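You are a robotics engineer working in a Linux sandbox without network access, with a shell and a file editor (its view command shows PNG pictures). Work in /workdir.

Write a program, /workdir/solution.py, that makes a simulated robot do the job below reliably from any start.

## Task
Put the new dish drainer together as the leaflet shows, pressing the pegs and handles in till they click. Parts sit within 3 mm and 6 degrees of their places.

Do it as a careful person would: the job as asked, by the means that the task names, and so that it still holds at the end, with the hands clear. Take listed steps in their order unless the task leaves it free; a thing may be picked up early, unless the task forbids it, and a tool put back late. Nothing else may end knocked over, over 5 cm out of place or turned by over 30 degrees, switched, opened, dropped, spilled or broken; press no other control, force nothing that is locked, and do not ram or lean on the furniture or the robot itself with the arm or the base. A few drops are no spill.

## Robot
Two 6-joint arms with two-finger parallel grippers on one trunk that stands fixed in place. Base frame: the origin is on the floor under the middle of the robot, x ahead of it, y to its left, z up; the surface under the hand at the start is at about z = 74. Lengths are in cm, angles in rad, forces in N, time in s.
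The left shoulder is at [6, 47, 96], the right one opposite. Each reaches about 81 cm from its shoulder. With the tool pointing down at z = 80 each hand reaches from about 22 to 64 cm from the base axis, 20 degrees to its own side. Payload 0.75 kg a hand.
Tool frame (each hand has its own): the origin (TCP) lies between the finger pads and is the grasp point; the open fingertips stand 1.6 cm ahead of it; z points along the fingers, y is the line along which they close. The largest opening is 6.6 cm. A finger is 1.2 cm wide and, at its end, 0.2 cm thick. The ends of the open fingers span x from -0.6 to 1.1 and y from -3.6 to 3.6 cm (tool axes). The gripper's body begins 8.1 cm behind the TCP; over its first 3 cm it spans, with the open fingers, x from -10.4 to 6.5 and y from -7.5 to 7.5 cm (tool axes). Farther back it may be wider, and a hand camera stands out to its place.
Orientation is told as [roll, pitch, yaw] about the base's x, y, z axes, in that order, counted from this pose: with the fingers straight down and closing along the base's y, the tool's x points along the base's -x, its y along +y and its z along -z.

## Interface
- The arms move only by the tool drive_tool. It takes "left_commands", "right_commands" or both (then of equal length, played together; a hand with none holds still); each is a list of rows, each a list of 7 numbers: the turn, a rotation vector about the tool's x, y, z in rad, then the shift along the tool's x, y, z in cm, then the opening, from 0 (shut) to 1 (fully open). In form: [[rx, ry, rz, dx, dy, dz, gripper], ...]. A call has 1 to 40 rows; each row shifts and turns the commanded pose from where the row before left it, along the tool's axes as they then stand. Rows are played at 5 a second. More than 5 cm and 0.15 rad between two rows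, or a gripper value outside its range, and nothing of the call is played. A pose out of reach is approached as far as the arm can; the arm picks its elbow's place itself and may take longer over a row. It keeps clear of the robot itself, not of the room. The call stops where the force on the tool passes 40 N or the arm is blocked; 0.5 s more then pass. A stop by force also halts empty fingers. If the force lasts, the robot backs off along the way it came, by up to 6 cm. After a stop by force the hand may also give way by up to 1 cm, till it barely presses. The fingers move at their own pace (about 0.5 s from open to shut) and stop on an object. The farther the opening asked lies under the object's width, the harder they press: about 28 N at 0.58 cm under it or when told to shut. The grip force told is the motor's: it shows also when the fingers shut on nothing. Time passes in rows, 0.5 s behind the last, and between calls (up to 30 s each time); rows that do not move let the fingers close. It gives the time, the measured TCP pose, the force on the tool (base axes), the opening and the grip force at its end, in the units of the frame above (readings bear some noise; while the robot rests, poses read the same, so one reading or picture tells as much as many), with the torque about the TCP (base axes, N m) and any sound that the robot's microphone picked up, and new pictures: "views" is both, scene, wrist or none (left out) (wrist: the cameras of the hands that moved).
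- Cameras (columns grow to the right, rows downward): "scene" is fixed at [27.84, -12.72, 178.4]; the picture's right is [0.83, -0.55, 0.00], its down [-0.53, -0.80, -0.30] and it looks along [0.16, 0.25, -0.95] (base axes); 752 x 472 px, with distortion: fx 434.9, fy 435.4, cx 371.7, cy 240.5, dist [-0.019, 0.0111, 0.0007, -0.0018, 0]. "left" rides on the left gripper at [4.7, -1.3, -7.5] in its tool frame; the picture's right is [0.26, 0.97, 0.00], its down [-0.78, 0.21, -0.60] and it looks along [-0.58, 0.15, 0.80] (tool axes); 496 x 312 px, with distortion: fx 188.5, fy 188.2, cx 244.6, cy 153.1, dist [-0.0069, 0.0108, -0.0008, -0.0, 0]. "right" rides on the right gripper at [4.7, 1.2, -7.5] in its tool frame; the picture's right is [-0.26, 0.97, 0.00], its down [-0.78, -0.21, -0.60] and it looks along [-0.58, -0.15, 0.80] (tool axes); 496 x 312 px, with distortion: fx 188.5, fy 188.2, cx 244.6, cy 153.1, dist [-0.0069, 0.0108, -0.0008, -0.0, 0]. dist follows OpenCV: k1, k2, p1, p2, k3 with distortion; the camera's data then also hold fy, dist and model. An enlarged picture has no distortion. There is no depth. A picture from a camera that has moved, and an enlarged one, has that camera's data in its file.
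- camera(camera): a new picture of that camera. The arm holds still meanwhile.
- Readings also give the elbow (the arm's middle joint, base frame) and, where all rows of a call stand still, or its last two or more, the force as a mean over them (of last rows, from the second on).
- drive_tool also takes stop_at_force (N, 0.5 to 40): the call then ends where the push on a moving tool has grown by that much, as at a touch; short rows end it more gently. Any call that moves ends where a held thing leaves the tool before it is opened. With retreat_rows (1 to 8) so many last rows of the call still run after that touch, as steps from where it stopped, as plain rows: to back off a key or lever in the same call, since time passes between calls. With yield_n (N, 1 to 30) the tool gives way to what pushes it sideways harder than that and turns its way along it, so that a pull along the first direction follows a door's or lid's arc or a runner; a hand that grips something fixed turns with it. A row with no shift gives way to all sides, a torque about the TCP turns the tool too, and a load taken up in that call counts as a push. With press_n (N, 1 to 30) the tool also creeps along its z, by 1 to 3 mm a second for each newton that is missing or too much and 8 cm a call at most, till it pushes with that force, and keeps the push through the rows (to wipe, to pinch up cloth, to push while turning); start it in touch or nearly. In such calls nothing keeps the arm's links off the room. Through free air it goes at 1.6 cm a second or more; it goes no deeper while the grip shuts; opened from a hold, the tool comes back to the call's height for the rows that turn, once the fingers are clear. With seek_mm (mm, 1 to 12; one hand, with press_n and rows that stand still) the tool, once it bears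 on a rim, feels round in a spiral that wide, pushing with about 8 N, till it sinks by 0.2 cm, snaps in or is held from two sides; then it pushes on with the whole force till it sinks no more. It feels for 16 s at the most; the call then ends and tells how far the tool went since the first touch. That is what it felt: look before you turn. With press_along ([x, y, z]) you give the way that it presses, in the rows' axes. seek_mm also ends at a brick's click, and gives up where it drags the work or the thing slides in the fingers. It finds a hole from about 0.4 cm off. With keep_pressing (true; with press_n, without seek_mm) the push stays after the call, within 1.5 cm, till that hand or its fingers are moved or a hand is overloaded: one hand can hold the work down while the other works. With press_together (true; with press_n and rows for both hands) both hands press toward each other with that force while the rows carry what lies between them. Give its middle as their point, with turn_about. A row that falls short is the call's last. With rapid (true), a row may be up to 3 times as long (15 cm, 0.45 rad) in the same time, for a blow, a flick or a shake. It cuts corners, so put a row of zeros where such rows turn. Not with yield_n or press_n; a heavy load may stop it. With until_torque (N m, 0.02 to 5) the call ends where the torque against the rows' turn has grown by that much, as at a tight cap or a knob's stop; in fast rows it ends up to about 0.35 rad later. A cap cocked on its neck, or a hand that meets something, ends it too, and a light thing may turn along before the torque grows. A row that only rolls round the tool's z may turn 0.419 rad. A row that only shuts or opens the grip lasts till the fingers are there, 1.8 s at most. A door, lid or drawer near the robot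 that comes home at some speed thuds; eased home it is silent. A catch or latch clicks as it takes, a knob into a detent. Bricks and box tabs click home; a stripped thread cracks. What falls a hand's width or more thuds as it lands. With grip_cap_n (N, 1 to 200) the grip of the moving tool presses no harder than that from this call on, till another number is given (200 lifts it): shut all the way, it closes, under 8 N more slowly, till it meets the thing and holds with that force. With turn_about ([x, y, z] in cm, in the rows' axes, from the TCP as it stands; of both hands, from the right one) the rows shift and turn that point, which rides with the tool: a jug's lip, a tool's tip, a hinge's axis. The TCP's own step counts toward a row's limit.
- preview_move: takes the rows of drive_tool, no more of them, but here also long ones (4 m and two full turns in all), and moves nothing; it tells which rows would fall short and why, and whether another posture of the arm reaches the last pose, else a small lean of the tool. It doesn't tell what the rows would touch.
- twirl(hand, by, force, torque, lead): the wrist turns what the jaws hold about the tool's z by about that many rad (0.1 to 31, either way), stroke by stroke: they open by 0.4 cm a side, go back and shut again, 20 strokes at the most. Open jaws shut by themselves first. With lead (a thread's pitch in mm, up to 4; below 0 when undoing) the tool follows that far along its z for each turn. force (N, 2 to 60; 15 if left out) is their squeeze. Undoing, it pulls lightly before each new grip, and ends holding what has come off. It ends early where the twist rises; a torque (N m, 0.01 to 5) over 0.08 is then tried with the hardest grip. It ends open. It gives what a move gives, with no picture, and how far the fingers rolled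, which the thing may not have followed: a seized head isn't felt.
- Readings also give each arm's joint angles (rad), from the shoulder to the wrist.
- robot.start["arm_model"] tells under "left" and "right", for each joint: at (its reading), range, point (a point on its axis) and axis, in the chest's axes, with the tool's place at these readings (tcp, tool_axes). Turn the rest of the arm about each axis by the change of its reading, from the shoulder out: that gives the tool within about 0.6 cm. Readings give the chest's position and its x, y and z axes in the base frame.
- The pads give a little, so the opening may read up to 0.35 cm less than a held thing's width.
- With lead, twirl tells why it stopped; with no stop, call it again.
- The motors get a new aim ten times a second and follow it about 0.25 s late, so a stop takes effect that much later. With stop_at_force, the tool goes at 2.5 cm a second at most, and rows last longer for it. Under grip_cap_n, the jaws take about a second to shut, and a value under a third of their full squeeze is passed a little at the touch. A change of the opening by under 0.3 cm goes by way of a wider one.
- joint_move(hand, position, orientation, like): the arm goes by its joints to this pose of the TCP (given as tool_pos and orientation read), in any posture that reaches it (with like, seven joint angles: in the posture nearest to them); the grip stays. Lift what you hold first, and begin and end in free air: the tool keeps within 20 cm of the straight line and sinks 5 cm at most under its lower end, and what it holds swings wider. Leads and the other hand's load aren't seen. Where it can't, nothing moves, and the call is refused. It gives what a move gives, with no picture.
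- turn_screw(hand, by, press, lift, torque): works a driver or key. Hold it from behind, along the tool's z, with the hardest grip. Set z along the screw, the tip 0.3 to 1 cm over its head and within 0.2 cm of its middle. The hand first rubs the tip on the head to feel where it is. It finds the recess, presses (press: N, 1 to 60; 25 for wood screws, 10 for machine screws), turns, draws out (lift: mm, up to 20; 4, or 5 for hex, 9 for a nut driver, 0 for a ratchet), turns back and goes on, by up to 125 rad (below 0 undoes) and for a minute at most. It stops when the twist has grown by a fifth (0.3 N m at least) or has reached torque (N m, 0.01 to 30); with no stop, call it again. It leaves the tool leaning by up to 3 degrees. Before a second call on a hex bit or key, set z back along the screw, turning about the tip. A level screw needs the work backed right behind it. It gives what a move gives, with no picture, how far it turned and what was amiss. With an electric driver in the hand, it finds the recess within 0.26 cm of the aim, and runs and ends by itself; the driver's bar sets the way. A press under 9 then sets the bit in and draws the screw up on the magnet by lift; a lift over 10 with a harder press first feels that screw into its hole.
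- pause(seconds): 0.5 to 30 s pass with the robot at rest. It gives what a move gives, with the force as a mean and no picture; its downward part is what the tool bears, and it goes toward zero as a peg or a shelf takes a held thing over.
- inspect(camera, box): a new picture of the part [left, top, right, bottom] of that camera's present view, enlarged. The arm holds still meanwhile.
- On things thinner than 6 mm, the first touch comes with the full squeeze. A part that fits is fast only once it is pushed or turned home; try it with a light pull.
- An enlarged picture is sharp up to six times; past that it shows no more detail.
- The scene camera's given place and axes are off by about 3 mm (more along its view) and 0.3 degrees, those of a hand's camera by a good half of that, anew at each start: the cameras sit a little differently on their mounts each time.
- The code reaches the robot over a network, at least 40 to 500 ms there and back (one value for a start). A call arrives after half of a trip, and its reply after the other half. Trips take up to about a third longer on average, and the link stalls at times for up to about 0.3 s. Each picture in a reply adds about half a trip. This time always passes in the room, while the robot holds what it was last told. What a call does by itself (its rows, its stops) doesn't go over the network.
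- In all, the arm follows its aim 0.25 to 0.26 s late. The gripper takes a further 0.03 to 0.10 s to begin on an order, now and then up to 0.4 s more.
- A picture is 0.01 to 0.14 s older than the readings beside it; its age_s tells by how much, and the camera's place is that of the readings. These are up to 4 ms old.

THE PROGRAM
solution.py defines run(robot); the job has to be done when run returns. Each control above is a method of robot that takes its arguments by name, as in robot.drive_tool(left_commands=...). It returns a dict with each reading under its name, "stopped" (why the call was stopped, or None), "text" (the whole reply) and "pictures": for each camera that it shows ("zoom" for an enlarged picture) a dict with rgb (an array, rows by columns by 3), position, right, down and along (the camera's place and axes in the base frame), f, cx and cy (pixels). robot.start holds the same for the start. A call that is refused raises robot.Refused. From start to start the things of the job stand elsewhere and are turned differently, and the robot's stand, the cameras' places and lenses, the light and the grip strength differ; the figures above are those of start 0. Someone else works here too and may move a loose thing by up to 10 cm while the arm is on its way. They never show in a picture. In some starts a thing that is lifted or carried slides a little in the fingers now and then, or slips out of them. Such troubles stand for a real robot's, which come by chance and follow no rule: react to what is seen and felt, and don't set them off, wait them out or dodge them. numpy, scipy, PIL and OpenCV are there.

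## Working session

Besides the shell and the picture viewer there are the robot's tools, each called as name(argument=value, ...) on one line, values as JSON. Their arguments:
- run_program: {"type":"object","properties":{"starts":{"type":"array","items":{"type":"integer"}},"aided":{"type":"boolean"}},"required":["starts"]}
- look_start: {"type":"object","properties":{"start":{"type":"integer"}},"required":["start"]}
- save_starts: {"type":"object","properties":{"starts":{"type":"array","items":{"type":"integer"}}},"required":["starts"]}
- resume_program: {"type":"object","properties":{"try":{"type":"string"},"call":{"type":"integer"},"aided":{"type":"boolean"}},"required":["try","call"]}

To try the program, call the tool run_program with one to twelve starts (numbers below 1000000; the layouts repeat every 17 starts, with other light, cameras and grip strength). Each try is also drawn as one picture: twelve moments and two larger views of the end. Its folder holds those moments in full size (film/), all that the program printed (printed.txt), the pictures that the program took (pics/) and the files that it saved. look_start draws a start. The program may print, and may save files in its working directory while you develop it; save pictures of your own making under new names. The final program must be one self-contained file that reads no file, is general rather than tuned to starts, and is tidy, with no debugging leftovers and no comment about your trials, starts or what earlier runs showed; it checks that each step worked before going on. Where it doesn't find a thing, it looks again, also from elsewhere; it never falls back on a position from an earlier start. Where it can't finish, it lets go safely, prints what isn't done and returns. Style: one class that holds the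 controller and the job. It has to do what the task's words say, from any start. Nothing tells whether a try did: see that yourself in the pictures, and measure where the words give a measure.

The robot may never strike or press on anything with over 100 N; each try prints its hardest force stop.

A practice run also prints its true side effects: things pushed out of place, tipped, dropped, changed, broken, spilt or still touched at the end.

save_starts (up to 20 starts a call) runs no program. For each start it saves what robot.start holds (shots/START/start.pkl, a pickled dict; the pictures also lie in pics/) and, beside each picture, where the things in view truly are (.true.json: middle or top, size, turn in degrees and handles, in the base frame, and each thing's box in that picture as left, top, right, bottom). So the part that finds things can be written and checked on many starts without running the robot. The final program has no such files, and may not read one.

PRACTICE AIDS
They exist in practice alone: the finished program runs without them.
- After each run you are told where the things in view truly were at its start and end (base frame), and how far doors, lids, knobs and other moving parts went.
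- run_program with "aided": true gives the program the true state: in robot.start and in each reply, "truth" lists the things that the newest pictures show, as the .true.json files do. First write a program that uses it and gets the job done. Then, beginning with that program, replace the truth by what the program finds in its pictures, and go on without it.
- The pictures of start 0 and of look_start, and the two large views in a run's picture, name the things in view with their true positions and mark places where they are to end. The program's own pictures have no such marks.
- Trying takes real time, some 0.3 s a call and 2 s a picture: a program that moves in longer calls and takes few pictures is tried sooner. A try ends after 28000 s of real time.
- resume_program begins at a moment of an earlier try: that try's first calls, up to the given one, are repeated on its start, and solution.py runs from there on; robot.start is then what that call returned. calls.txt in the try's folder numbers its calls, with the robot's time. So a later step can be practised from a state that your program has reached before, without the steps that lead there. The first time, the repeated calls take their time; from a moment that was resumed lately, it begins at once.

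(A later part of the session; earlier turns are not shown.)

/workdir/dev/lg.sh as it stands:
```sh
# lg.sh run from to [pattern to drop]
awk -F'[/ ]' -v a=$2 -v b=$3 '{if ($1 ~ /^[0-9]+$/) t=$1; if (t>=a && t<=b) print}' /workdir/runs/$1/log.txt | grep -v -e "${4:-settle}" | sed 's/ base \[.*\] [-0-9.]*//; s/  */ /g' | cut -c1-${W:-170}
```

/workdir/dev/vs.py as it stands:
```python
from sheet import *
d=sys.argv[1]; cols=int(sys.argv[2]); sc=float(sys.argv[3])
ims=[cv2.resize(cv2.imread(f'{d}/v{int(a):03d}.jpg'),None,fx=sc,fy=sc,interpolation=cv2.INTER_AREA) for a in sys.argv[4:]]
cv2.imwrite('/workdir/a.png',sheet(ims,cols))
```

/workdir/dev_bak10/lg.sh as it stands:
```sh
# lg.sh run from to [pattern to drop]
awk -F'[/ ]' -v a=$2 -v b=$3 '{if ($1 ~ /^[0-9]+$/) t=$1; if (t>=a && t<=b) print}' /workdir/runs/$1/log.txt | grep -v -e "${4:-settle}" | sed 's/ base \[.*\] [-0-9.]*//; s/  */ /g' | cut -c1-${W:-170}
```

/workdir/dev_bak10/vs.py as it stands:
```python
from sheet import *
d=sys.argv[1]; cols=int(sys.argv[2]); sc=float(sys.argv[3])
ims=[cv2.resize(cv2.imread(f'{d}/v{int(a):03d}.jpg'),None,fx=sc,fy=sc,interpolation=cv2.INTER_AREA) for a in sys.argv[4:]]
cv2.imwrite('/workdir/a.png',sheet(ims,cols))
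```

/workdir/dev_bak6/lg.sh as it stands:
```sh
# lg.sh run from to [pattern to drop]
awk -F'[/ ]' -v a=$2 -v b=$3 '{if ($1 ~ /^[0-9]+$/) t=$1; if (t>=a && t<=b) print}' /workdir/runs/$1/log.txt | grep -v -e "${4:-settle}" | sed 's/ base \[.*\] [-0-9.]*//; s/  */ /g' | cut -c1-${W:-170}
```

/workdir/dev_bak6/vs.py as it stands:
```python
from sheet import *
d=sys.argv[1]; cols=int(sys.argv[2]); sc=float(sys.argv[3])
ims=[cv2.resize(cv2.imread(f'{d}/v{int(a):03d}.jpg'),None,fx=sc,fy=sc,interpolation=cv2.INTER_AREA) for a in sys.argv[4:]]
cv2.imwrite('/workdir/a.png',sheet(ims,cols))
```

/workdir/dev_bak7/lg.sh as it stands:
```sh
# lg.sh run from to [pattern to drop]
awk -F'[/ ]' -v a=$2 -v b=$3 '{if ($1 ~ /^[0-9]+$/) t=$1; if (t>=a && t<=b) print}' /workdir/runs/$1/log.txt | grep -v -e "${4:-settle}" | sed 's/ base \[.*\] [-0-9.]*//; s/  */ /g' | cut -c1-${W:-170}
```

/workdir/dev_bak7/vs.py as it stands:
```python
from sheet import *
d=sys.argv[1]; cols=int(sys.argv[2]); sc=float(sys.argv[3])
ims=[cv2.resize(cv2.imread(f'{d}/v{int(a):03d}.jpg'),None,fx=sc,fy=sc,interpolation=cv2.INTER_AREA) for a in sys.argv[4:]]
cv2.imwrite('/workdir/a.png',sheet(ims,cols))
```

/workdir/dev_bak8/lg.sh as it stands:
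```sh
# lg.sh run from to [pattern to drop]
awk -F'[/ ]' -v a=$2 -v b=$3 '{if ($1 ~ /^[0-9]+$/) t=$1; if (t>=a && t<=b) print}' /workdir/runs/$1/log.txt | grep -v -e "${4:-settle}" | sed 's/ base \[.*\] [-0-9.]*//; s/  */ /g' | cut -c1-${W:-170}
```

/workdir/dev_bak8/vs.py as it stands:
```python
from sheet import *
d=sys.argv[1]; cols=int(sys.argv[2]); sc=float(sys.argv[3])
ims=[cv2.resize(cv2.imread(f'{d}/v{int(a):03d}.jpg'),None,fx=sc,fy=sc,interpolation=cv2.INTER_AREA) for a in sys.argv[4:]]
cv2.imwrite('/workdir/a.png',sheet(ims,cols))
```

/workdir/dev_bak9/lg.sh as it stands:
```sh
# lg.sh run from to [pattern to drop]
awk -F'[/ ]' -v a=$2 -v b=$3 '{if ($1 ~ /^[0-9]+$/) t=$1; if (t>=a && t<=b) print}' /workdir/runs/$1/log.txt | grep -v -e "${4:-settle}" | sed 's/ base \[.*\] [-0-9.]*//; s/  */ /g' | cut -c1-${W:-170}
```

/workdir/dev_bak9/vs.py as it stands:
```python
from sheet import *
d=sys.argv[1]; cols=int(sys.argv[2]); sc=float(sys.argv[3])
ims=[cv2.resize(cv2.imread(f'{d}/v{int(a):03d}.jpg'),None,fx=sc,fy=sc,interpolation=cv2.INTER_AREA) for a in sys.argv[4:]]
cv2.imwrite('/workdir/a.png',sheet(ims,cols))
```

```bash
cd /workdir; W=260 sh dev/lg.sh 038_start103 790 807 xx| grep -v "survey\|view\|sightings" | head; echo; W=150 sh dev/lg.sh 038_start105 370 505 xx| grep -v "survey\|view\|sightings\|settle" | head -70
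```

```text
790/347 held 0.67 [0.00 0.12 0.21 | 0.8 -0.0 -0.1] 
790/347 SET low 12.01 9.49 [63. 2. 74.] 0.00 59.27 
803/349 held 0.61 [0.00 0.10 0.23 | 1.1 -0.0 -0.0] 
803/349 hand base 0.59 [-0.65 -1.40 0.28 | 5.1 -0.5 -2.0] #103
 TEXT 350 right hand out of reach, approached as far as the arm can: row 7 (row 7: joint 2 at its end (1 is at the shoulder); short by 1.5 cm and 0.0 rad)
806/350 TROUBLE the right arm fell short 

400/160 hand base 0.65 [0.69 0.12 0.44 | 1.0 -0.1 -1.6] #38
400/161 FOUND tall (0.94 0.78 [38.88 52.07 78.75] 1.28) (0.44 0.13 [38.74 51.51 76.38] 19.13) (0.23 0.23 [40.57 55.65 75.07] 79.12) (0.21 0.27 [40.22 
400/161 RESCUE tall left 1.31 4 13.17 
418/163 hand base 0.73 [0.78 0.41 0.40 | 0.5 -0.3 -1.8] #40
418/164 stray 0.74 [-0.14 0.13 0.42 | -1.4 -2.1 0.6] #41
421/166 hand base 0.70 [0.78 0.41 0.40 | 0.5 -0.4 -1.8] #42
421/167 stray 0.77 [-0.54 0.21 0.56 | -0.0 -0.3 -0.3] #43
430/171 grip 0.69 31.30 
430/172 held 0.77 [0.05 -0.19 0.03 | 1.8 -1.3 0.3] 
434/174 held 0.66 [-0.00 -0.00 -0.41 | -0.0 -0.0 0.1] 
434/174 SET tall 0.03 0.00 [54.8 20.4 74.42] 0.00 13.18 
448/177 held 0.69 [-0.00 0.01 -0.57 | -0.2 0.0 -0.2] 
448/177 hand hoop_tray 0.62 [0.59 0.99 0.22 | 0.6 0.6 -1.8] #44
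453/179 held 0.67 [-0.00 0.01 -0.59 | -0.8 0.0 -0.4] 
453/179 hand hoop_tray 0.75 [0.53 0.92 0.19 | 0.6 0.7 -1.8] #45
458/182 held 0.60 [-0.00 -0.00 -0.32 | -0.2 0.0 -0.0] 
458/182 hand hoop_tray 0.75 [0.48 0.92 0.18 | 0.6 0.7 -1.8] #46
458/182 seen [-0.01 0.20 2.01 | 0.7 0.1 0.4] TRUE d [0.66 0.15] z 1.2 yaw 1 tilt 1 
460/184 held 0.59 [-0.00 0.01 -0.16 | 0.4 0.0 -0.0] 
460/184 hand hoop_tray 0.77 [0.47 0.91 0.18 | 0.6 0.7 -1.8] #47
460/184 seen [-0.02 0.04 1.91 | 0.7 -0.2 -0.1] TRUE d [ 0.76 -0.05] z 1.0 yaw -0 tilt 2 
460/184 over 0 [-0.02 0.04 1.91 | 0.7 -0.2 -0.1] TRUE d [ 0.76 -0.05] z 1.0 yaw -0 tilt 2 
463/185 down [0.17 -0.38 1.26 | -0.3 -0.4 -0.3] TRUE d [ 1.36 -0.14] z 0.7 yaw 1 tilt 8 
465/186 touch [0. 0.] [0.02 -0.04 1.22 | -0.1 0.0 0.1] TRUE d [1.26 0.06] z 0.6 yaw 2 tilt 8 
465/187 held 0.64 [0.00 0.08 0.29 | -0.6 -0.0 -0.2] 0.61 [0.00 0.07 0.00 | -0.5 -5.2 0.0] 
465/187 hand hoop_tray 0.77 [0.43 0.88 0.17 | 0.5 0.7 -1.8] #48
465/187 seen [-0.03 -0.13 1.65 | -1.1 0.1 -0.1] TRUE d [1.26 0.06] z 0.6 yaw 2 tilt 8 
468/188 touch [0. 0.22] [-0.09 0.01 1.64 | -0.1 0.2 -0.0] TRUE d [1.26 0.06] z 0.6 yaw 2 tilt 8 
468/189 held 0.65 [0.00 -0.06 0.01 | 0.2 -0.0 0.8] 0.66 [-0.00 -0.06 -0.00 | 0.2 -0.3 0.8] 
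468/189 hand hoop_tray 0.77 [0.41 0.90 0.18 | 0.5 0.8 -1.9] #49
468/189 seen [-0.07 0.02 1.66 | 0.1 -0.1 0.7] TRUE d [1.26 0.06] z 0.6 yaw 2 tilt 8 
471/190 touch [ 0. -0.22] [-0.01 -0.26 1.64 | -0.2 0.2 0.1] TRUE d [ 1.36 -0.04] z 0.6 yaw 2 tilt 9 
471/191 held 0.64 [-0.00 0.08 0.04 | 0.3 0.0 -0.7] 0.63 [-0.00 0.08 0.00 | 0.3 -0.4 -0.7] 
471/191 hand hoop_tray 0.76 [0.40 0.90 0.19 | 0.5 0.7 -1.9] #50
471/191 seen [-0.01 -0.13 1.69 | 0.2 0.2 -0.6] TRUE d [ 1.36 -0.04] z 0.6 yaw 2 tilt 9 
475/194 held 0.68 [-0.00 0.00 -0.00 | -0.0 0.0 -0.3] 0.68 [-0.00 0.00 0.00 | -0.0 0.3 -0.3] 
475/194 hand hoop_tray 0.76 [0.43 0.91 0.20 | 0.6 0.7 -1.9] #51
480/197 held 0.68 [-0.00 -0.01 -0.00 | -0.1 0.0 0.0] 0.68 [0.00 -0.01 0.00 | -0.1 0.1 0.0] 
480/197 hand hoop_tray 0.77 [0.42 0.90 0.19 | 0.5 0.7 -1.9] #52
480/197 seen [0.20 -0.10 1.73 | -0.2 0.2 -0.0] TRUE d [ 1.56 -0.03] z 0.7 yaw 2 tilt 9 
480/197 over 1 [0.20 -0.10 1.73 | -0.2 0.2 -0.0] TRUE d [ 1.56 -0.03] z 0.7 yaw 2 tilt 9 
483/198 down [0.40 -0.71 1.71 | -0.5 -0.8 -0.2] TRUE d [ 1.57 -0.33] z 0.7 yaw 3 tilt 10 
485/199 touch [0.2 0. ] [0.23 -0.04 1.68 | 0.2 -0.2 -0.3] TRUE d [ 1.46 -0.03] z 0.7 yaw 2 tilt 9 
485/200 held 0.61 [0.00 -0.01 0.01 | -0.2 -0.0 -0.0] 0.60 [-0.00 -0.01 -0.00 | -0.2 -0.3 -0.0] 
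485/200 hand hoop_tray 0.76 [0.41 0.88 0.19 | 0.5 0.7 -1.9] #53
485/200 seen [0.21 -0.10 1.69 | -0.0 -0.2 -0.3] TRUE d [ 1.46 -0.03] z 0.7 yaw 2 tilt 9 
488/201 touch [0.2 0.22] [0.04 0.16 1.66 | -0.1 0.0 -0.2] TRUE d [1.36 0.16] z 0.7 yaw 2 tilt 8 
488/202 held 0.48 [0.00 -0.02 0.00 | -2.1 -0.0 -0.1] 0.48 [-0.00 -0.01 -0.00 | -2.2 -0.1 -0.1] 
488/202 hand hoop_tray 0.76 [0.40 0.87 0.20 | 0.5 0.7 -1.9] #54
488/202 seen [0.03 -0.17 1.68 | -2.3 0.0 -0.3] TRUE d [1.36 0.16] z 0.7 yaw 2 tilt 8 
492/203 touch [ 0.2 -0.22] [0.05 -0.14 1.68 | 0.1 0.3 -0.3] TRUE d [ 1.36 -0.04] z 0.7 yaw 2 tilt 8 
492/204 held 0.51 [0.00 0.02 0.02 | 0.1 -0.0 -0.1] 0.50 [0.00 0.01 0.00 | 0.1 -0.5 -0.1] 
492/204 hand hoop_tray 0.75 [0.39 0.88 0.20 | 0.6 0.7 -1.9] #55
492/204 seen [0.05 -0.10 1.71 | 0.2 0.2 -0.4] TRUE d [ 1.36 -0.04] z 0.7 yaw 2 tilt 8 
496/207 held 0.53 [0.00 -0.03 0.00 | 0.3 -0.0 0.4] 0.52 [-0.00 -0.02 -0.00 | 0.2 -0.3 0.3] 
496/207 hand hoop_tray 0.75 [0.42 0.88 0.19 | 0.6 0.6 -1.9] #56
498/209 held 0.52 [-0.00 -0.01 -0.05 | -0.4 -0.0 0.1] 0.52 [-0.00 -0.01 -0.00 | -0.3 0.7 0.1] 
498/209 hand hoop_tray 0.75 [0.39 0.89 0.17 | 0.6 0.7 -1.9] #57
498/209 seen [-0.26 -0.11 1.68 | -0.3 0.7 0.2] TRUE d [1.16 0.06] z 0.6 yaw 2 tilt 8 
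498/209 over 2 [-0.26 -0.11 1.68 | -0.3 0.7 0.2] TRUE d [1.16 0.06] z 0.6 yaw 2 tilt 8 
501/210 down [-0.05 -0.70 1.67 | -0.8 -0.7 -0.2] TRUE d [ 1.17 -0.24] z 0.6 yaw 2 tilt 9 
504/211 touch [-0.2 0. ] [-0.16 0.04 1.62 | 0.0 -0.1 -0.1] TRUE d [1.16 0.16] z 0.6 yaw 1 tilt 8 
504/212 held 0.55 [0.00 -0.02 -0.02 | -0.9 -0.0 0.3] 0.54 [-0.00 -0.03 -0.00 | -0.9 -0.2 0.3] 
504/212 hand hoop_tray 0.75 [0.40 0.88 0.19 | 0.6 0.7 -1.9] #58
504/212 seen [-0.17 -0.13 1.62 | -0.9 -0.1 0.1] TRUE d [1.16 0.16] z 0.6 yaw 1 tilt 8 
```

```bash
cd /workdir; W=150 sh dev/lg.sh 038_start105 528 690 xx| grep -v "view\|sightings\|settle\|touch\|down" | head -60
```

```text
529/228 held 0.66 [0.00 0.00 0.02 | 0.2 -0.0 0.0] 0.66 [0.00 0.00 -0.00 | 0.2 -0.4 0.0] 
529/228 hand hoop_tray 0.76 [0.35 0.89 0.20 | 0.6 0.7 -1.9] #64
529/228 seen [0.01 -0.11 1.67 | -0.1 -0.0 -0.1] TRUE d [1.36 0.06] z 0.6 yaw -1 tilt 8 
532/230 held 0.65 [0.00 -0.00 -0.00 | -0.4 -0.0 0.0] 0.65 [0.00 -0.00 -0.00 | -0.4 0.0 0.0] 
532/230 hand hoop_tray 0.76 [0.37 0.87 0.19 | 0.6 0.6 -1.9] #65
532/230 seen [-0.03 -0.13 1.62 | -0.6 -0.0 -0.2] TRUE d [1.36 0.06] z 0.6 yaw -1 tilt 8 
535/232 held 0.66 [0.00 0.00 0.00 | 0.2 -0.0 -0.0] 0.65 [0.00 0.00 -0.00 | 0.3 -0.0 -0.0] 
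535/232 hand hoop_tray 0.76 [0.35 0.85 0.21 | 0.6 0.6 -2.0] #66
535/232 seen [-0.01 -0.14 1.64 | 0.0 0.1 -0.3] TRUE d [ 1.36 -0.04] z 0.6 yaw -1 tilt 8 
535/232 TROUBLE the tall hoop does not go in 
544/235 survey base 0.66 [39.37 1.44] -6.66 
544/235 survey hoop_tray 0.59 [47.99 27.52] -1.04 
544/235 survey peg_tray 0.73 [ 46.08 -38.16] 1.38 
544/236 survey cup 0.72 [ 55.5 -31.47 74.4 ] 1.32 
544/237 survey cup 0.69 [ 43.97 -33.22 74.4 ] 3.75 
544/238 held 0.67 [0.00 0.02 0.04 | 0.3 -0.0 0.1] 0.67 [0.00 0.02 0.00 | 0.3 -0.7 0.0] 
544/238 SET tall 0.02 0.00 [54.87 20.4 74.43] 0.00 10.17 
565/240 held 0.63 [0.00 -0.02 0.01 | 0.2 -0.0 -0.0] 0.64 [0.00 -0.02 0.00 | 0.2 -0.2 -0.0] 
565/240 hand hoop_tray 0.70 [0.49 0.97 0.19 | 0.6 0.6 -1.8] #68
569/242 held 0.70 [0.00 -0.00 -0.03 | -0.3 0.0 -0.1] 0.71 [0.00 -0.00 0.00 | -0.3 0.6 -0.1] 
569/242 hand hoop_tray 0.76 [0.45 0.92 0.20 | 0.6 0.6 -1.8] #69
578/247 held 0.49 [-0.00 -0.02 -0.52 | -3.0 0.0 -0.1] 0.64 [-0.00 -0.05 -0.00 | -3.8 9.7 0.0] 
578/247 hand hoop_tray 0.75 [0.44 0.92 0.20 | 0.7 0.6 -1.8] #70
578/247 seen [-1.16 -0.79 2.40 | -3.9 9.1 -0.2] TRUE d [ 0.9 -0.34] z 1.1 yaw -2 tilt 5 
588/252 held 0.27 [-0.00 0.03 -0.46 | -1.9 0.0 0.0] 0.46 [-0.00 -0.06 -0.00 | -6.3 6.0 -0.3] 
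588/252 hand hoop_tray 0.76 [0.40 0.93 0.21 | 0.8 0.6 -1.8] #71
588/252 seen [-0.73 -0.88 2.27 | -6.0 5.8 -0.4] TRUE d [ 0.9 -0.24] z 1.1 yaw -2 tilt 7 
588/252 over 0 [-0.73 -0.88 2.27 | -6.0 5.8 -0.4] TRUE d [ 0.9 -0.24] z 1.1 yaw -2 tilt 7 
599/256 held 0.23 [0.00 -0.05 0.60 | -0.0 -0.0 -0.1] 0.13 [-0.00 0.09 0.00 | -0.5 -5.8 0.1] 
599/256 hand hoop_tray 0.65 [0.35 0.95 0.21 | 0.9 0.7 -1.6] #72
599/256 seen [0.20 1.88 0.63 | 1.1 0.9 1.4] TRUE d [1.08 0.46] z 1.0 yaw -3 tilt 19 
606/258 push 4 [-0.79 2.16 -3.82 | 1.2 2.7 2.5] TRUE d [ 0.12 -1.36] z -1.2 yaw -18 tilt 64 
606/259 held 0.09 [0.00 0.01 0.30 | -0.1 -0.0 0.0] 0.17 [-0.00 -0.15 -0.00 | 0.9 6.8 -0.1] 
606/259 hand hoop_tray 0.07 [0.36 0.95 0.21 | 0.9 0.7 -1.6] #73
606/259 TROUBLE the hoops' tray is not where it was 
616/262 survey base 0.67 [39.22 1.04] -7.12 
616/262 survey hoop_tray 0.57 [47.58 23.16] -7.44 
616/262 survey peg_tray 0.73 [ 46.08 -38.15] 1.38 
616/263 survey cup 0.72 [ 55.5 -31.47 74.4 ] 1.32 
616/264 survey cup 0.69 [ 43.97 -33.22 74.4 ] 3.74 
616/265 held 0.08 [-0.00 0.05 0.27 | -0.2 -0.0 0.0] 0.07 [0.00 0.07 0.00 | -0.7 -4.5 0.0] 
616/265 SET tall 0.10 0.00 [53.61 15.32 74.43] 0.00 27.27 
638/267 held 0.09 [-0.00 0.06 0.40 | -0.2 0.0 -0.0] 0.11 [-0.00 -0.13 -0.00 | 1.0 7.9 -0.1] 
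638/267 hand hoop_tray 0.48 [0.43 0.95 0.22 | 0.7 1.0 -1.8] #75
646/271 held 0.08 [0.00 0.04 0.33 | -0.2 -0.0 -0.0] 0.12 [-0.00 -0.13 -0.00 | 1.8 7.5 -0.1] 
646/271 hand hoop_tray 0.35 [0.50 0.88 0.20 | 0.7 0.9 -1.9] #76
651/274 held 0.08 [-0.00 0.07 0.31 | -0.2 0.0 0.0] 0.09 [-0.00 -0.14 -0.00 | 0.7 7.8 -0.1] 
651/274 hand hoop_tray 0.31 [0.50 0.87 0.20 | 0.8 0.9 -1.9] #77
651/274 TROUBLE the hoops' tray is not where it was 
661/277 survey base 0.67 [39.22 1.04] -7.12 
661/277 survey hoop_tray 0.57 [47.58 23.16] -7.47 
661/277 survey peg_tray 0.73 [ 46.08 -38.15] 1.38 
661/278 survey cup 0.72 [ 55.5 -31.47 74.4 ] 1.32 
661/279 survey cup 0.69 [ 43.97 -33.22 74.4 ] 3.73 
661/280 held 0.08 [-0.00 0.05 0.35 | -0.2 -0.0 0.0] 0.07 [0.00 0.08 0.00 | -1.0 -5.8 0.0] 
661/280 SET tall 0.10 0.00 [53.61 15.31 74.43] 0.00 27.27 
682/282 held 0.07 [-0.00 0.06 0.33 | -0.2 0.0 0.0] 0.04 [-0.00 -0.10 -0.00 | 0.9 3.1 0.0] 
682/282 hand hoop_tray 0.46 [1.16 1.16 0.23 | 0.6 2.1 -1.0] #79
686/284 held 0.08 [-0.00 0.06 0.35 | -0.2 -0.0 0.0] 0.09 [-0.00 -0.13 -0.00 | 0.8 7.5 -0.1] 
686/284 hand hoop_tray 0.33 [1.17 1.11 0.22 | 0.5 2.0 -0.8] #80
```

```bash
cd /workdir; W=170 sh dev/lg.sh 038_start106 0 130 xx| grep -v "view\|sightings\|settle\|touch\|down" | head -40;  W=170 sh dev/lg.sh 038_start106 433 520 xx| grep -v "view\|settle\|touch\|down" | head -30
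```

```text
0/1 mount left 0.92 [ 0.16 -0.09 -0.09] 
0/2 mount right 0.95 [ 0.19 0.07 -0.03] 
11/5 survey base 0.67 [56.17 14.06] -92.97 
11/5 survey hoop_tray 0.77 [54.26 44.7 ] 0.10 
11/5 survey peg_tray 0.73 [ 55.29 -16.61] 0.07 
11/6 survey cup 0.74 [ 54.7 -34.21 74. ] 33.49 
11/7 survey cup 0.70 [38.46 12.96 74. ] 49.04 
11/7 PLAN 4724 (left [-3.35 -8.88] 0 [42.42 14.06] -100.47) tall0 tall1 tall2 low5 low4 low3 cup6 cup7 handle9 (left [-10.55 -8.88] 0 [48.67 10.31] -2.97) handle8 (left [
11/7 ASIDE right 2.36 [38.46 12.96] [ 53. -12.] 
34/9 hand cup 0.74 [-0.64 0.01 -0.06 | -0.3 -0.4 2.8] #1
36/11 hand cup 0.74 [-0.60 0.04 -0.07 | -0.3 -0.4 2.9] #2
46/16 grip 5.09 32.90 
46/17 held 0.66 [0.03 -0.03 0.02 | 0.1 -0.1 -0.2] 
53/20 held 0.60 [0.00 0.03 0.03 | -0.5 0.1 0.2] 
55/21 DROP cup [ 52.85 -11.92 78.58] 
71/30 stood [-0.14 -0.16 -0.91 | -0.2 0.4 0.0] 
92/36 hand base 0.70 [-0.31 -0.34 0.00 | -1.6 0.8 0.1] #3
96/38 hand base 0.77 [-0.42 -0.30 -0.00 | -1.6 0.9 0.3] #4
102/41 hold 5.22 5.25 33.70 
109/42 dragged [-0.17 -0.01 0.00 | 0.0 0.0 -0.8] 5.22 
121/47 survey base 0.66 [42.87 14.22] -99.13 
121/47 survey hoop_tray 0.77 [54.26 44.69] 0.08 
121/47 survey peg_tray 0.70 [ 55.29 -16.61] 0.08 
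121/48 survey cup 0.74 [ 54.7 -34.21 74. ] 33.50 
433/193 DROP low [47.1 13.83 84.99] 
 TEXT 194 heard: thud
438/197 TROUBLE the low hoop has slipped out of the fingers 
446/200 survey base 0.55 [42.77 14.29] -98.76 
446/200 survey hoop_tray 0.69 [54.22 44.65] -0.06 
446/200 survey peg_tray 0.70 [ 55.29 -16.61] 0.07 
446/201 survey cup 0.74 [ 54.7 -34.21 74. ] 33.49 
456/204 hand base 0.00 [-0.38 0.66 -0.06 | 0.4 -0.3 1.9] #62
469/208 hand base 0.49 [-0.33 -0.53 -0.01 | -1.6 0.6 -0.3] #65
482/212 hand base 0.45 [-0.35 0.50 -0.08 | 0.1 -0.4 2.7] #68
497/216 hand base 0.58 [-0.31 -0.48 0.03 | -1.6 0.2 -0.1] #71
510/220 hand base 0.48 [-0.24 0.38 -0.06 | 0.6 -0.9 2.1] #74
```

```bash
cd /workdir; grep -n "cup\|thud" runs/038_start106/log.txt | cut -c1-200 | head -30; python dev/vs.py runs/038_start106 2 0.33 0 5 60 61
```

```text
6:11/6 survey cup 0.74 [ 54.7  -34.21  74.  ] 33.49 
7:11/7 survey cup 0.70 [38.46 12.96 74.  ] 49.04 
9:11/7 PLAN 4724 (left [-3.35 -8.88] 0 [42.42 14.06] -100.47) tall0 tall1 tall2 low5 low4 low3 cup6 cup7 handle9 (left [-10.55  -8.88] 0 [48.67 10.31] -2.97) handle8 (left [-11.05  -8.88] 0 [44.92  9.
11:34/9 hand cup 0.74 [-0.64 0.01 -0.06 | -0.3 -0.4 2.8] #1
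12:36/11 hand cup 0.74 [-0.60 0.04 -0.07 | -0.3 -0.4 2.9] #2
20:55/21 DROP cup [ 52.85 -11.92  78.58] 
32:121/48 survey cup 0.74 [ 54.7  -34.21  74.  ] 33.50 
46:187/66 survey cup 0.37 [ 38.94 -32.98  74.  ] 2.41 
48:187/66 PLAN 4590 tall0 tall1 tall2 low5 low4 low3 cup7 cup6 handle9 (left [-10.55  -8.88] 0 [49.12 10.47] -1.63) handle8 (left [-11.05  -8.88] 0 [45.37  7.97] -1.63) peg13 peg12 peg11 peg10 
191:   TEXT 194 heard: thud
196:446/201 survey cup 0.74 [ 54.7  -34.21  74.  ] 33.49 
219:554/232 sightings cup ([ 38.94 -32.98  78.75] 0.00) TRUE [54.8, -34.0, 78.7] t0 [-0.7, -22.9, 95.8] t22 #82
221:559/236 FOUND cup (0.04 0.00 [ 38.93 -32.96  78.84] 2.24) #84
222:564/238 sightings cup TRUE [54.8, -34.0, 78.7] t0 [22.0, -44.2, 97.3] t21 #85
224:564/239 sightings cup TRUE [54.8, -34.0, 78.7] t0 [22.0, -44.2, 97.3] t21 #87
225:575/242 sightings cup TRUE [54.8, -34.0, 78.7] t0 [-1.3, -22.9, 95.6] t23 #88
227:575/243 sightings cup TRUE [54.8, -34.0, 78.7] t0 [-1.3, -22.9, 95.6] t23 #90
228:588/246 sightings cup TRUE [54.8, -34.0, 78.7] t0 [21.3, -16.3, 97.0] t20 #91
230:588/247 sightings cup ([ 28.73 -17.12  79.42] 0.77) ([ 29.37 -20.08  78.91] 0.95) TRUE [54.8, -34.0, 78.7] t0 [21.4, -16.3, 97.0] t20 #93
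232:600/251 FOUND cup (0.12 0.06 [ 28.75 -17.09  80.37] 42.36) (0.14 0.04 [ 29.38 -19.85  79.87] 51.74) #95
233:612/254 sightings cup TRUE [54.8, -34.0, 78.7] t0 [-0.4, -22.7, 95.6] t21 #96
235:612/255 sightings cup TRUE [54.8, -34.0, 78.7] t0 [-0.4, -22.7, 95.6] t21 #98
236:625/258 sightings cup ([ 36.38 -34.31  79.56] 0.27) ([ 36.67 -34.58  79.56] 0.25) ([ 35.45 -33.67  79.55] 0.23) ([ 36.65 -34.53  79.55] 0.29) TRUE [54.8, -34.0, 78.7] t0 [37.9, -31.0, 96.9] t20 #9
238:633/262 FOUND cup (0.06 0.06 [ 36.38 -34.47  78.55] 23.93) (0.10 0.33 [ 36.68 -34.66  78.87] 25.60) (0.04 0.05 [ 35.48 -33.76  79.  ] 17.73) (0.14 0.06 [ 36.76 -34.66  78.6 ] 22.76) #101
240:633/263 sightings cup ([ 38.06 -35.5   79.48] 0.69) ([ 37.99 -36.18  79.66] 0.58) TRUE [54.8, -34.0, 78.7] t0 [26.7, -39.7, 91.9] t18 #103
242:646/267 FOUND cup (0.24 0.00 [ 37.94 -35.25  80.72] 38.02) (0.13 0.00 [ 37.87 -35.92  81.19] 38.15) #105
243:658/270 sightings cup TRUE [54.8, -34.0, 78.7] t0 [-1.3, -23.2, 95.6] t22 #106
245:658/271 sightings cup TRUE [54.8, -34.0, 78.7] t0 [-1.3, -23.2, 95.6] t22 #108
246:658/271 TROUBLE the fallen cup is not in sight 
250:666/274 survey cup 0.73 [ 54.7  -34.21  74.  ] 33.52 
```

View /workdir/runs/038_start106/film.png

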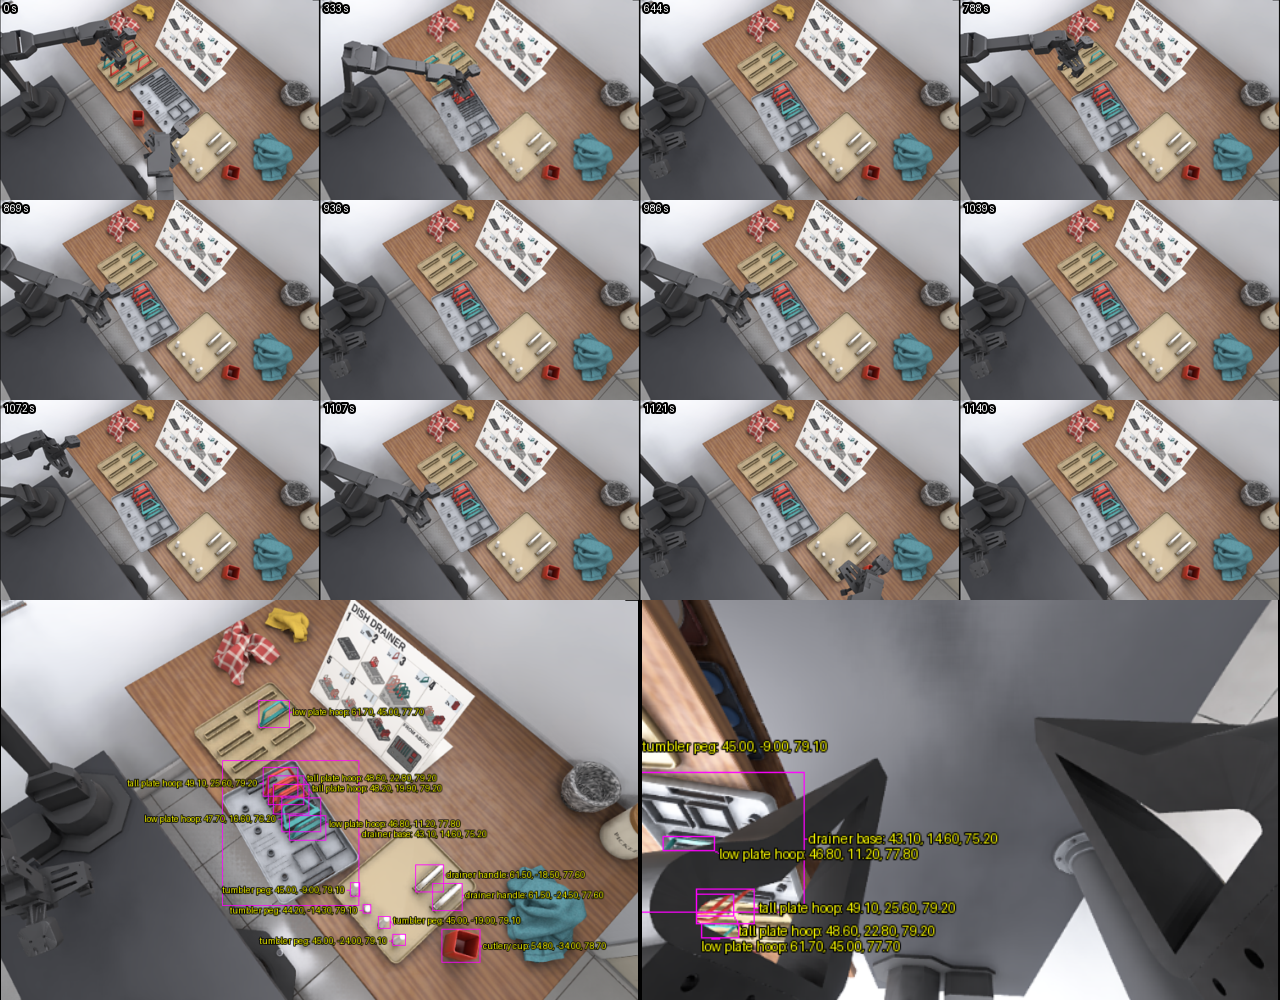

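```bash
cd /workdir; W=230 sh dev/lg.sh 038_start107 931 960 xx| grep -v "survey\|settle\|touch\|down" | head; W=260 sh dev/lg.sh 038_start101 1785 1912 xx| grep -v "survey\|settle\|touch\|down\|hand base" | head -30;  W=260 sh dev/lg.sh 038_start100 1330 1492 xx| grep -v "survey\|settle\|touch\|down\|hand base\|view #" | head -30
```

```text
931/430 DROP cup [ 50.39 -12.3 84.93] 
 TEXT 431 heard: thud
936/434 TROUBLE the cup has slipped out of the fingers 
944/437 view #132
944/438 sightings cup ([ 60.76 -12.64 78.12] 2.00) ([ 60.98 -12.49 77.05] 1.54) ([ 60.82 -12.63 78.19] 1.15) ([ 60.2 -12.97 79.63] 0.45) ([ 60.99 -12.48 77.05] 1.59) ([ 60.56 -12.78 79.02] 1.07) TRUE [60.2, -13.1, 77.8] t105 [44.2
956/441 hand base 0.70 [0.49 0.17 0.06 | 3.5 -0.6 1.5] #134
956/442 FOUND cup (0.94 0.77 [ 60.96 -12.51 77.67] 103.96) (0.94 0.77 [ 60.96 -12.51 77.67] 103.92) (0.71 0.63 [ 61.06 -12.48 77.65] 76.09) (0.59 0.57 [ 60.03 -12.88 79.86] 32.02) (0.70 0.63 [ 61.06 -12.48 77.65] 76.10) (0.67 0.51
956/442 RESCUE cup left 10001.00 0 103.92 
956/442 TROUBLE the fallen cup cannot be picked up 
1788/823 TROUBLE the right arm was stopped: stopped in row 10 (right hand): the held thing left the tool; the commanded pose is now the measured one 
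1797/825 TROUBLE the peg has slipped out of the fingers 
1797/826 view #264
1797/827 sightings peg TRUE [34.9, -14.1, 79.1] t0 [36.5, -2.1, 75.4] t90 [35.5, -0.1, 79.2] t1 [28.5, 1.3, 79.2] t1 #265
1814/829 sightings peg TRUE [34.9, -14.1, 79.1] t0 [36.5, -2.1, 75.4] t90 [35.5, -0.1, 79.2] t1 [28.5, 1.3, 79.2] t1 #266
1814/830 sightings peg ([ 19.21 -39. 79.04] 0.30) ([ 19.2 -39.77 78.72] 0.52) ([ 58.68 -51.62 76.87] 1.06) ([ 57.93 -46.98 78.68] 0.52) ([ 60.96 -51.95 75.41] 1.67) ([ 56.87 -51.59 78.58] 0.45) TRUE [34.9, -14.1, 79.1] t0 [36.5, -2.1, 75.4] t90 [35.5, -0.1, 79
1842/834 FOUND peg (0.04 0.00 [ 19.25 -39.04 78.96] 21.07) (0.05 0.00 [ 19.22 -39.77 78.7 ] 30.07) #270
1848/838 FOUND peg (0.24 0.24 [ 58.35 -51.85 76.47] 71.78) (0.31 0.06 [ 57.34 -46.32 80.61] 26.12) (0.16 0.26 [ 60.74 -52.12 75.15] 101.31) (0.24 0.09 [ 56.12 -50.67 79.9 ] 30.89) #272
1862/841 sightings peg TRUE [34.9, -14.1, 79.1] t0 [36.5, -2.1, 75.4] t90 [35.5, -0.1, 79.2] t1 [28.5, 1.3, 79.2] t1 #273
1862/842 sightings peg ([18.85 39.37 78.04] 0.74) ([18.83 39.72 78.68] 0.42) ([18.9 39.5 76.12] 1.28) ([18.91 39.52 76.05] 1.84) ([18.83 40.91 77.19] 1.04) ([18.36 38.69 77.18] 1.02) TRUE [34.9, -14.1, 79.1] t0 [36.5, -2.1, 75.4] t90 [35.5, -0.1, 79.2] t1 [28.
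1886/846 FOUND peg (0.15 0.01 [18.84 39.17 78.4 ] 46.48) (0.07 0.18 [18.85 39.47 78.61] 23.43) (0.12 0.02 [18.83 39.5 76.13] 73.65) (0.07 0.01 [18.87 39.52 76.05] 105.59) (0.07 0.00 [18.84 40.92 77.18] 59.53) (0.00 0.05 [18.27 38.57 77.11] 52.79) #277
1899/849 sightings peg ([35.66 -1.85 76.16] 1.32) ([35.83 -1.87 76.08] 1.83) ([35.69 -1.85 76.11] 1.78) ([35.35 -1.94 77.2 ] 1.06) ([35.02 -1.98 78.04] 0.76) ([18.58 17.3 79.03] 0.21) TRUE [34.9, -14.1, 79.1] t0 [36.5, -2.1, 75.4] t90 [35.5, -0.1, 79.2] t1 [28
1910/853 FOUND peg (0.45 0.51 [35.81 -2.1 75.94] 85.95) (0.59 0.43 [35.94 -1.71 75.43] 103.64) (0.44 0.41 [35.54 -2.12 75.97] 89.95) (0.44 0.49 [35.42 -2.01 75.7 ] 78.85) (0.43 0.23 [35.07 -2.33 76.39] 54.13) #280
1910/853 RESCUE peg right 10025.28 3 132.29 
1910/853 TROUBLE the fallen peg cannot be picked up 
1333/570 grip 1.13 33.00 
1333/571 held 0.65 [-0.02 -0.01 0.02 | 0.9 0.1 0.0] 
1337/573 DROP peg [ 34.24 -39.57 86.34] 
 TEXT 574 heard: thud
 TEXT 576 heard: thud
1343/577 TROUBLE the peg has slipped out of the fingers 
1348/580 sightings peg ([30.93 -6.85 76.07] 1.82) ([31.37 -7.06 75.29] 1.56) ([30.82 -6.55 77.2 ] 1.05) TRUE [34.9, -24.0, 79.1] t0 [12.2, -25.5, 0.8] t92 [34.8, -34.0, 79.1] t0 [-31.9, -65.9, 0.8] t92 #194
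1361/584 FOUND peg (0.38 0.15 [30.92 -6.97 75.83] 99.58) (0.42 0.39 [31.45 -6.63 76.46] 88.67) (0.13 0.19 [30.65 -6.55 77.08] 53.24) #196
1368/586 sightings peg ([30.98 -6.88 76.07] 1.82) TRUE [34.9, -24.0, 79.1] t0 [12.2, -25.5, 0.8] t92 [34.8, -34.0, 79.1] t0 [-31.9, -65.9, 0.8] t92 #197
1375/590 FOUND peg (0.38 0.18 [30.96 -6.99 75.86] 99.77) #199
1375/591 sightings peg ([51.14 48.99 76.99] 1.03) ([53.22 55.06 75.24] 1.50) ([52.64 52.62 75.56] 1.67) ([53.05 52.9 75.16] 1.63) ([53.75 51.59 76.18] 1.40) ([53.66 50.76 75.8 ] 1.81) TRUE [34.9, -24.0, 79.1] t0 [12.2, -25.5, 0.8] t92 [34.8, -34.0, 79.1] t0 [-
1398/596 FOUND peg (0.30 0.20 [51.45 49.37 75.91] 55.82) (0.31 0.22 [52.35 52.49 75.96] 86.62) (0.28 0.17 [53.26 53.26 74.68] 78.86) (0.04 0.09 [53.5 51.65 75.96] 80.71) (0.24 0.16 [53.28 50.34 77.13] 108.38) #203
1403/600 FOUND peg (0.17 0.18 [53.08 55.29 74.63] 87.08) #205
1408/602 sightings peg ([30.89 -6.78 75.29] 1.56) ([30.46 -6.53 75.29] 1.56) ([30.38 -6.27 77.2 ] 1.04) TRUE [34.9, -24.0, 79.1] t0 [12.2, -25.5, 0.8] t92 [34.8, -34.0, 79.1] t0 [-31.9, -65.9, 0.8] t92 #206
1421/607 FOUND peg (0.41 0.38 [30.94 -6.66 75.28] 90.24) (0.44 0.37 [30.52 -6.42 75.29] 89.05) (0.08 0.14 [30.28 -5.93 78.57] 69.86) #208
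1421/608 sightings peg ([38.4 12.86 75.85] 1.84) ([34.86 14.24 78.4 ] 0.57) ([37.15 13.37 77.13] 1.03) ([46.63 -7. 75.31] 1.48) ([41.24 -3.55 78.56] 0.55) ([34.62 14.23 78.96] 0.26) TRUE [34.9, -24.0, 79.1] t0 [12.2, -25.5, 0.8] t92 [34.8, -34.0, 79.1] t0 [-31
1445/613 FOUND peg (0.42 0.42 [38.98 13.67 75.44] 104.20) (0.22 0.08 [34.91 14.58 79.38] 47.21) (0.25 0.23 [37.22 13.28 78.45] 57.19) (0.19 0.21 [34.9 14.66 79.14] 34.01) #212
1459/618 FOUND peg (0.22 0.10 [46.53 -6.76 75.86] 88.04) #214
1463/622 FOUND peg (0.18 0.08 [41.52 -3.45 78.76] 39.35) #216
1470/624 sightings peg TRUE [34.9, -24.0, 79.1] t0 [12.2, -25.5, 0.8] t92 [34.8, -34.0, 79.1] t0 [-31.9, -65.9, 0.8] t92 #217
1470/625 sightings peg ([29.33 8.34 79.03] 0.23) ([30.25 10.58 76.03] 1.84) ([29.96 10.61 76.08] 1.31) ([29.53 8.73 78.76] 0.52) TRUE [34.9, -24.0, 79.1] t0 [12.2, -25.5, 0.8] t92 [34.8, -34.0, 79.1] t0 [-31.9, -65.9, 0.8] t92 #219
1490/630 FOUND peg (0.18 0.21 [29.67 8.5 79.45] 10.97) (0.65 0.50 [30.29 10.38 73.56] 89.92) (0.63 0.26 [29.91 10.52 74.53] 94.74) (0.21 0.57 [29.63 8.56 77.44] 31.32) #221
1490/630 RESCUE peg right 10005.61 6 60.00 
1490/630 TROUBLE the fallen peg cannot be picked up 
```

```bash
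cd /workdir; W=200 sh dev/lg.sh 038_start109 530 985 xx| grep -v "survey [bhp]\|settle\|touch\|down\|view #\|held\|push\|seen\|over" | head -90
```

```text
530/236 DROP cup [ 40.7 -28.29 86.7 ] 
539/240 TROUBLE the cup has slipped out of the fingers 
545/243 survey cup 0.71 [ 47.32 -40.71 74. ] 1.38 
545/244 sightings cup ([ 38.87 -48.42 77.19] 1.53) ([ 39.19 -48.16 77.2 ] 1.74) ([ 38.87 -46.92 79.8 ] 0.58) ([ 39. -46.93 79.6 ] 0.31) ([ 38.47 -46.98 79.72] 0.46) ([ 38.73 -46.88 79.58] 0.33) TRUE [
562/247 hand base 0.61 [0.58 0.12 0.50 | -4.2 1.5 1.8] #67
562/248 FOUND cup (0.92 0.54 [ 39.58 -48.51 76.72] 90.64) (0.91 0.17 [ 39.63 -48.56 76.62] 89.89) (0.30 0.17 [ 38.35 -47.06 78.37] 26.70) (0.31 0.19 [ 38.52 -46.58 80.13] 12.55) (0.19 0.03 [ 38.54 -47
562/248 RESCUE cup right 2.18 14 46.50 
577/250 hand base 0.12 [0.62 0.14 0.51 | -4.2 1.4 1.6] #69
577/251 stray 0.82 [1.10 -0.96 0.62 | -2.5 4.8 -1.9] #70
582/253 hand base 0.00 [0.58 0.12 0.50 | -4.2 1.5 1.8] #71
582/254 stray 0.77 [0.15 0.36 -0.15 | 0.1 -4.5 0.2] #72
593/258 grip 5.11 32.50 
597/261 SET cup 0.24 0.00 [ 48.5 -12.5 74.3] 0.00 43.43 
612/264 hand base 0.41 [0.05 0.30 0.50 | -5.3 1.1 2.8] #73
625/269 stood [0.03 0.13 1.35 | 0.5 0.0 0.2] 
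640/276 survey cup 0.80 [ 48.21 -12.17 74.4 ] 22.02 
640/277 survey cup 0.71 [ 47.33 -40.71 74. ] 1.37 
652/279 hand base 0.69 [0.49 0.85 -0.17 | 6.1 0.9 3.6] #75
656/281 hand base 0.69 [0.43 0.89 -0.20 | 6.1 0.9 3.7] #76
656/281 CHECK low 0.89 [-0.00 -0.04 -0.03 | -0.5 -0.1 0.7] 0.70 TRUE d [ 0.05 -0.03] z 0.1 yaw 0 tilt 0 #77
659/283 hand base 0.67 [0.42 0.66 -0.27 | 5.5 1.9 3.1] #78
662/285 hand base 0.68 [0.45 0.68 -0.28 | 5.5 1.9 3.0] #79
662/285 CHECK tall 0.92 [-0.03 -0.04 0.00 | -0.3 -0.2 0.1] 0.92 TRUE d [ 0.1 -0.02] z 0.1 yaw 0 tilt 0 #80
667/287 hand base 0.71 [0.30 0.85 -0.41 | 5.5 1.9 3.5] #81
670/289 hand base 0.72 [0.33 0.82 -0.41 | 5.5 1.9 3.4] #82
670/289 CHECK low 0.87 [0.00 -0.01 0.00 | -0.7 -0.1 0.2] 0.89 TRUE d [-0. -0.03] z 0.1 yaw 0 tilt 0 #83
674/291 hand base 0.68 [0.41 0.78 -0.34 | 5.3 1.8 3.1] #84
677/293 hand base 0.68 [0.43 0.75 -0.33 | 5.3 1.8 3.1] #85
677/293 CHECK tall 0.88 [-0.08 -0.05 0.01 | -0.6 -0.3 0.1] 0.89 TRUE d [ 0.05 -0.02] z 0.1 yaw 0 tilt 0 #86
681/295 hand base 0.69 [0.28 0.78 -0.45 | 5.8 1.8 3.7] #87
684/297 hand base 0.69 [0.28 0.78 -0.45 | 5.8 1.8 3.6] #88
684/297 CHECK low 0.92 [-0.01 -0.09 -0.00 | -0.8 0.6 -0.4] 0.92 TRUE d [ 0.05 -0.03] z 0.1 yaw -1 tilt 0 #89
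688/299 hand base 0.71 [0.59 0.65 -0.23 | 3.7 1.3 2.9] #90
691/301 hand base 0.71 [0.56 0.72 -0.22 | 3.8 1.2 2.7] #91
691/301 CHECK tall 0.85 [-0.01 -0.10 0.00 | -0.6 -0.7 -0.1] 0.86 TRUE d [ 0.1 -0.02] z 0.1 yaw -1 tilt 0 #92
691/301 PLAN 5548 cup7 cup6 handle9 (left [-10.55 -8.88] 0 [45.15 8.45] -1.87) handle8 peg13 peg12 peg11 peg10 
691/301 FIT (cup 9.50 7.20 0) right 1.87 0.50 
710/304 hand cup 0.34 [-0.20 -0.56 0.49 | -7.7 1.2 3.0] #93
710/304 TROUBLE the cup is not where it was 
717/307 survey cup 0.81 [ 48.21 -12.17 74.4 ] 22.05 
717/308 survey cup 0.71 [ 47.33 -40.71 74. ] 1.38 
717/308 PLAN 5550 cup7 cup6 handle9 (left [-10.55 -8.88] 0 [45.15 8.44] -1.87) handle8 peg13 peg12 peg11 peg10 
717/308 FIT (cup 9.50 7.20 0) right 2.09 0.36 
735/310 hand cup 0.52 [0.13 0.30 0.40 | -3.6 -2.2 2.7] #95
738/312 hand cup 0.53 [0.18 0.23 0.41 | -3.6 -2.2 2.7] #96
745/315 grip 5.11 32.90 
753/319 hand base 0.71 [0.28 0.25 0.34 | -4.9 0.5 0.4] #97
758/321 hand base 0.55 [0.18 0.19 0.32 | -5.1 0.6 0.6] #98
769/326 hand base 0.56 [0.13 0.22 0.32 | -5.1 0.7 0.6] #99
780/331 hand base 0.60 [0.23 0.35 0.04 | -5.0 0.6 0.8] #100
 TEXT 334 stopped in row 6 (right hand): the force on the tool passed its limit at 42 N (the readings are from after the stop); the commanded pose is now the measured one
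789/334 TROUBLE the right arm was stopped: stopped in row 6 (right hand): the force on the tool passed its limit at 42 N (the readings are from after the stop); the commanded pose is now the measured 
799/338 survey cup 0.72 [ 47.33 -40.71 74. ] 1.39 
809/340 hand base 0.40 [0.12 0.12 -0.02 | -4.4 0.4 1.1] #102
820/344 hand base 0.49 [0.00 0.07 -0.34 | -4.0 0.2 0.7] #103
832/349 hand base 0.36 [-0.25 -0.05 -0.46 | -3.4 0.3 0.6] #104
843/354 hand base 0.46 [-0.26 -0.06 -0.47 | -3.4 0.3 0.4] #105
852/359 hand base 0.36 [-0.26 -0.04 -0.46 | -3.3 0.2 0.5] #106
858/362 hand base 0.41 [-0.25 -0.04 -0.45 | -3.4 0.2 0.6] #107
866/365 hand base 0.39 [-0.28 -0.00 -0.46 | -3.4 0.3 0.6] #108
881/371 hand base 0.40 [-0.80 0.03 -0.47 | -3.3 1.0 0.3] #109
898/378 hand base 0.33 [-1.50 0.20 -0.55 | -3.0 0.9 0.2] #110
898/378 TROUBLE the base is not where it was 
909/382 survey cup 0.72 [ 47.33 -40.71 74. ] 1.38 
948/396 stood [-0.20 -0.03 -5.61 | -0.6 0.1 0.4] 
960/402 survey cup 0.72 [ 47.33 -40.71 74. ] 1.38 
960/403 survey cup 0.68 [ 49.8 -10.78 74.4 ] 21.70 
960/403 PLAN 5494 cup7 cup6 handle9 (left [-10.55 -8.88] 0 [44.33 6.57] -1.27) handle8 peg13 peg12 peg11 peg10 
960/403 FIT (cup 9.50 7.20 0) right 2.40 0.64 
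978/405 hand cup 0.14 [-0.60 2.38 -0.44 | -3.1 1.4 1.2] #113
978/405 TROUBLE the cup is not where it was 
```

```bash
cd /workdir; W=170 sh dev/lg.sh 038_start109 735 792 xx| grep -v "survey [bhp]\|view #" | head -50; python dev/vs.py runs/038_start109 3 0.4 93 95 96 97 98 100
```

```text
735/310 hand cup 0.52 [0.13 0.30 0.40 | -3.6 -2.2 2.7] #95
738/312 hand cup 0.53 [0.18 0.23 0.41 | -3.6 -2.2 2.7] #96
741/313 settle [0.12 0.08 0.12] 
743/314 settle [0.15 0.04 0.18] 
745/315 grip 5.11 32.90 
745/316 held 0.33 [-0.11 0.02 0.14 | -0.5 -0.1 -0.8] 
753/319 held 0.24 [-0.00 -0.01 -0.74 | -1.5 0.0 -0.0] 
753/319 hand base 0.71 [0.28 0.25 0.34 | -4.9 0.5 0.4] #97
758/321 held 0.22 [-0.00 -0.03 -0.74 | 0.9 0.0 0.0] 
758/321 hand base 0.55 [0.18 0.19 0.32 | -5.1 0.6 0.6] #98
762/322 settle [0.68 0.85 2.6 ] 
764/323 settle [0.71 0.93 2.59] 
767/324 settle [0.83 0.92 2.53] 
769/325 settle [0.81 0.92 2.22] 
769/326 held 0.23 [-0.00 -0.05 -0.25 | 1.3 0.0 -0.0] 
769/326 hand base 0.56 [0.13 0.22 0.32 | -5.1 0.7 0.6] #99
769/326 seen [0.91 -0.72 3.96 | -1.7 -2.3 0.2] TRUE d [ 0.74 -0.65] z 1.2 yaw 0 tilt 180 
773/327 settle [0.7 0.82 2.11] 
775/328 settle [0.39 0.51 1.92] 
778/329 settle [0.43 0.44 1.31] 
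780/330 settle [0.32 0.35 1.11] 
780/331 held 0.47 [0.00 -0.05 -1.08 | -2.3 0.0 0.1] 
780/331 hand base 0.60 [0.23 0.35 0.04 | -5.0 0.6 0.8] #100
780/331 seen [0.55 -0.61 1.52 | -3.2 -0.9 0.7] TRUE d [ 0.53 -0.46] z 1.2 yaw 0 tilt 177 
780/331 over 0 [0.55 -0.61 1.52 | -3.2 -0.9 0.7] TRUE d [ 0.53 -0.46] z 1.2 yaw 0 tilt 177 
784/332 down [0.33 -0.19 1.35 | -0.9 -0.4 1.2] TRUE d [ 0.43 -0.46] z 1.2 yaw 0 tilt 176 
787/333 touch [0. 0.] [-0.07 0.08 1.10 | -0.5 0.5 1.3] TRUE d [ 0.23 -0.26] z 1.2 yaw 0 tilt 174 
 TEXT 334 stopped in row 6 (right hand): the force on the tool passed its limit at 42 N (the readings are from after the stop); the commanded pose is now the measured one
789/334 TROUBLE the right arm was stopped: stopped in row 6 (right hand): the force on the tool passed its limit at 42 N (the readings are from after the stop); the comma
```

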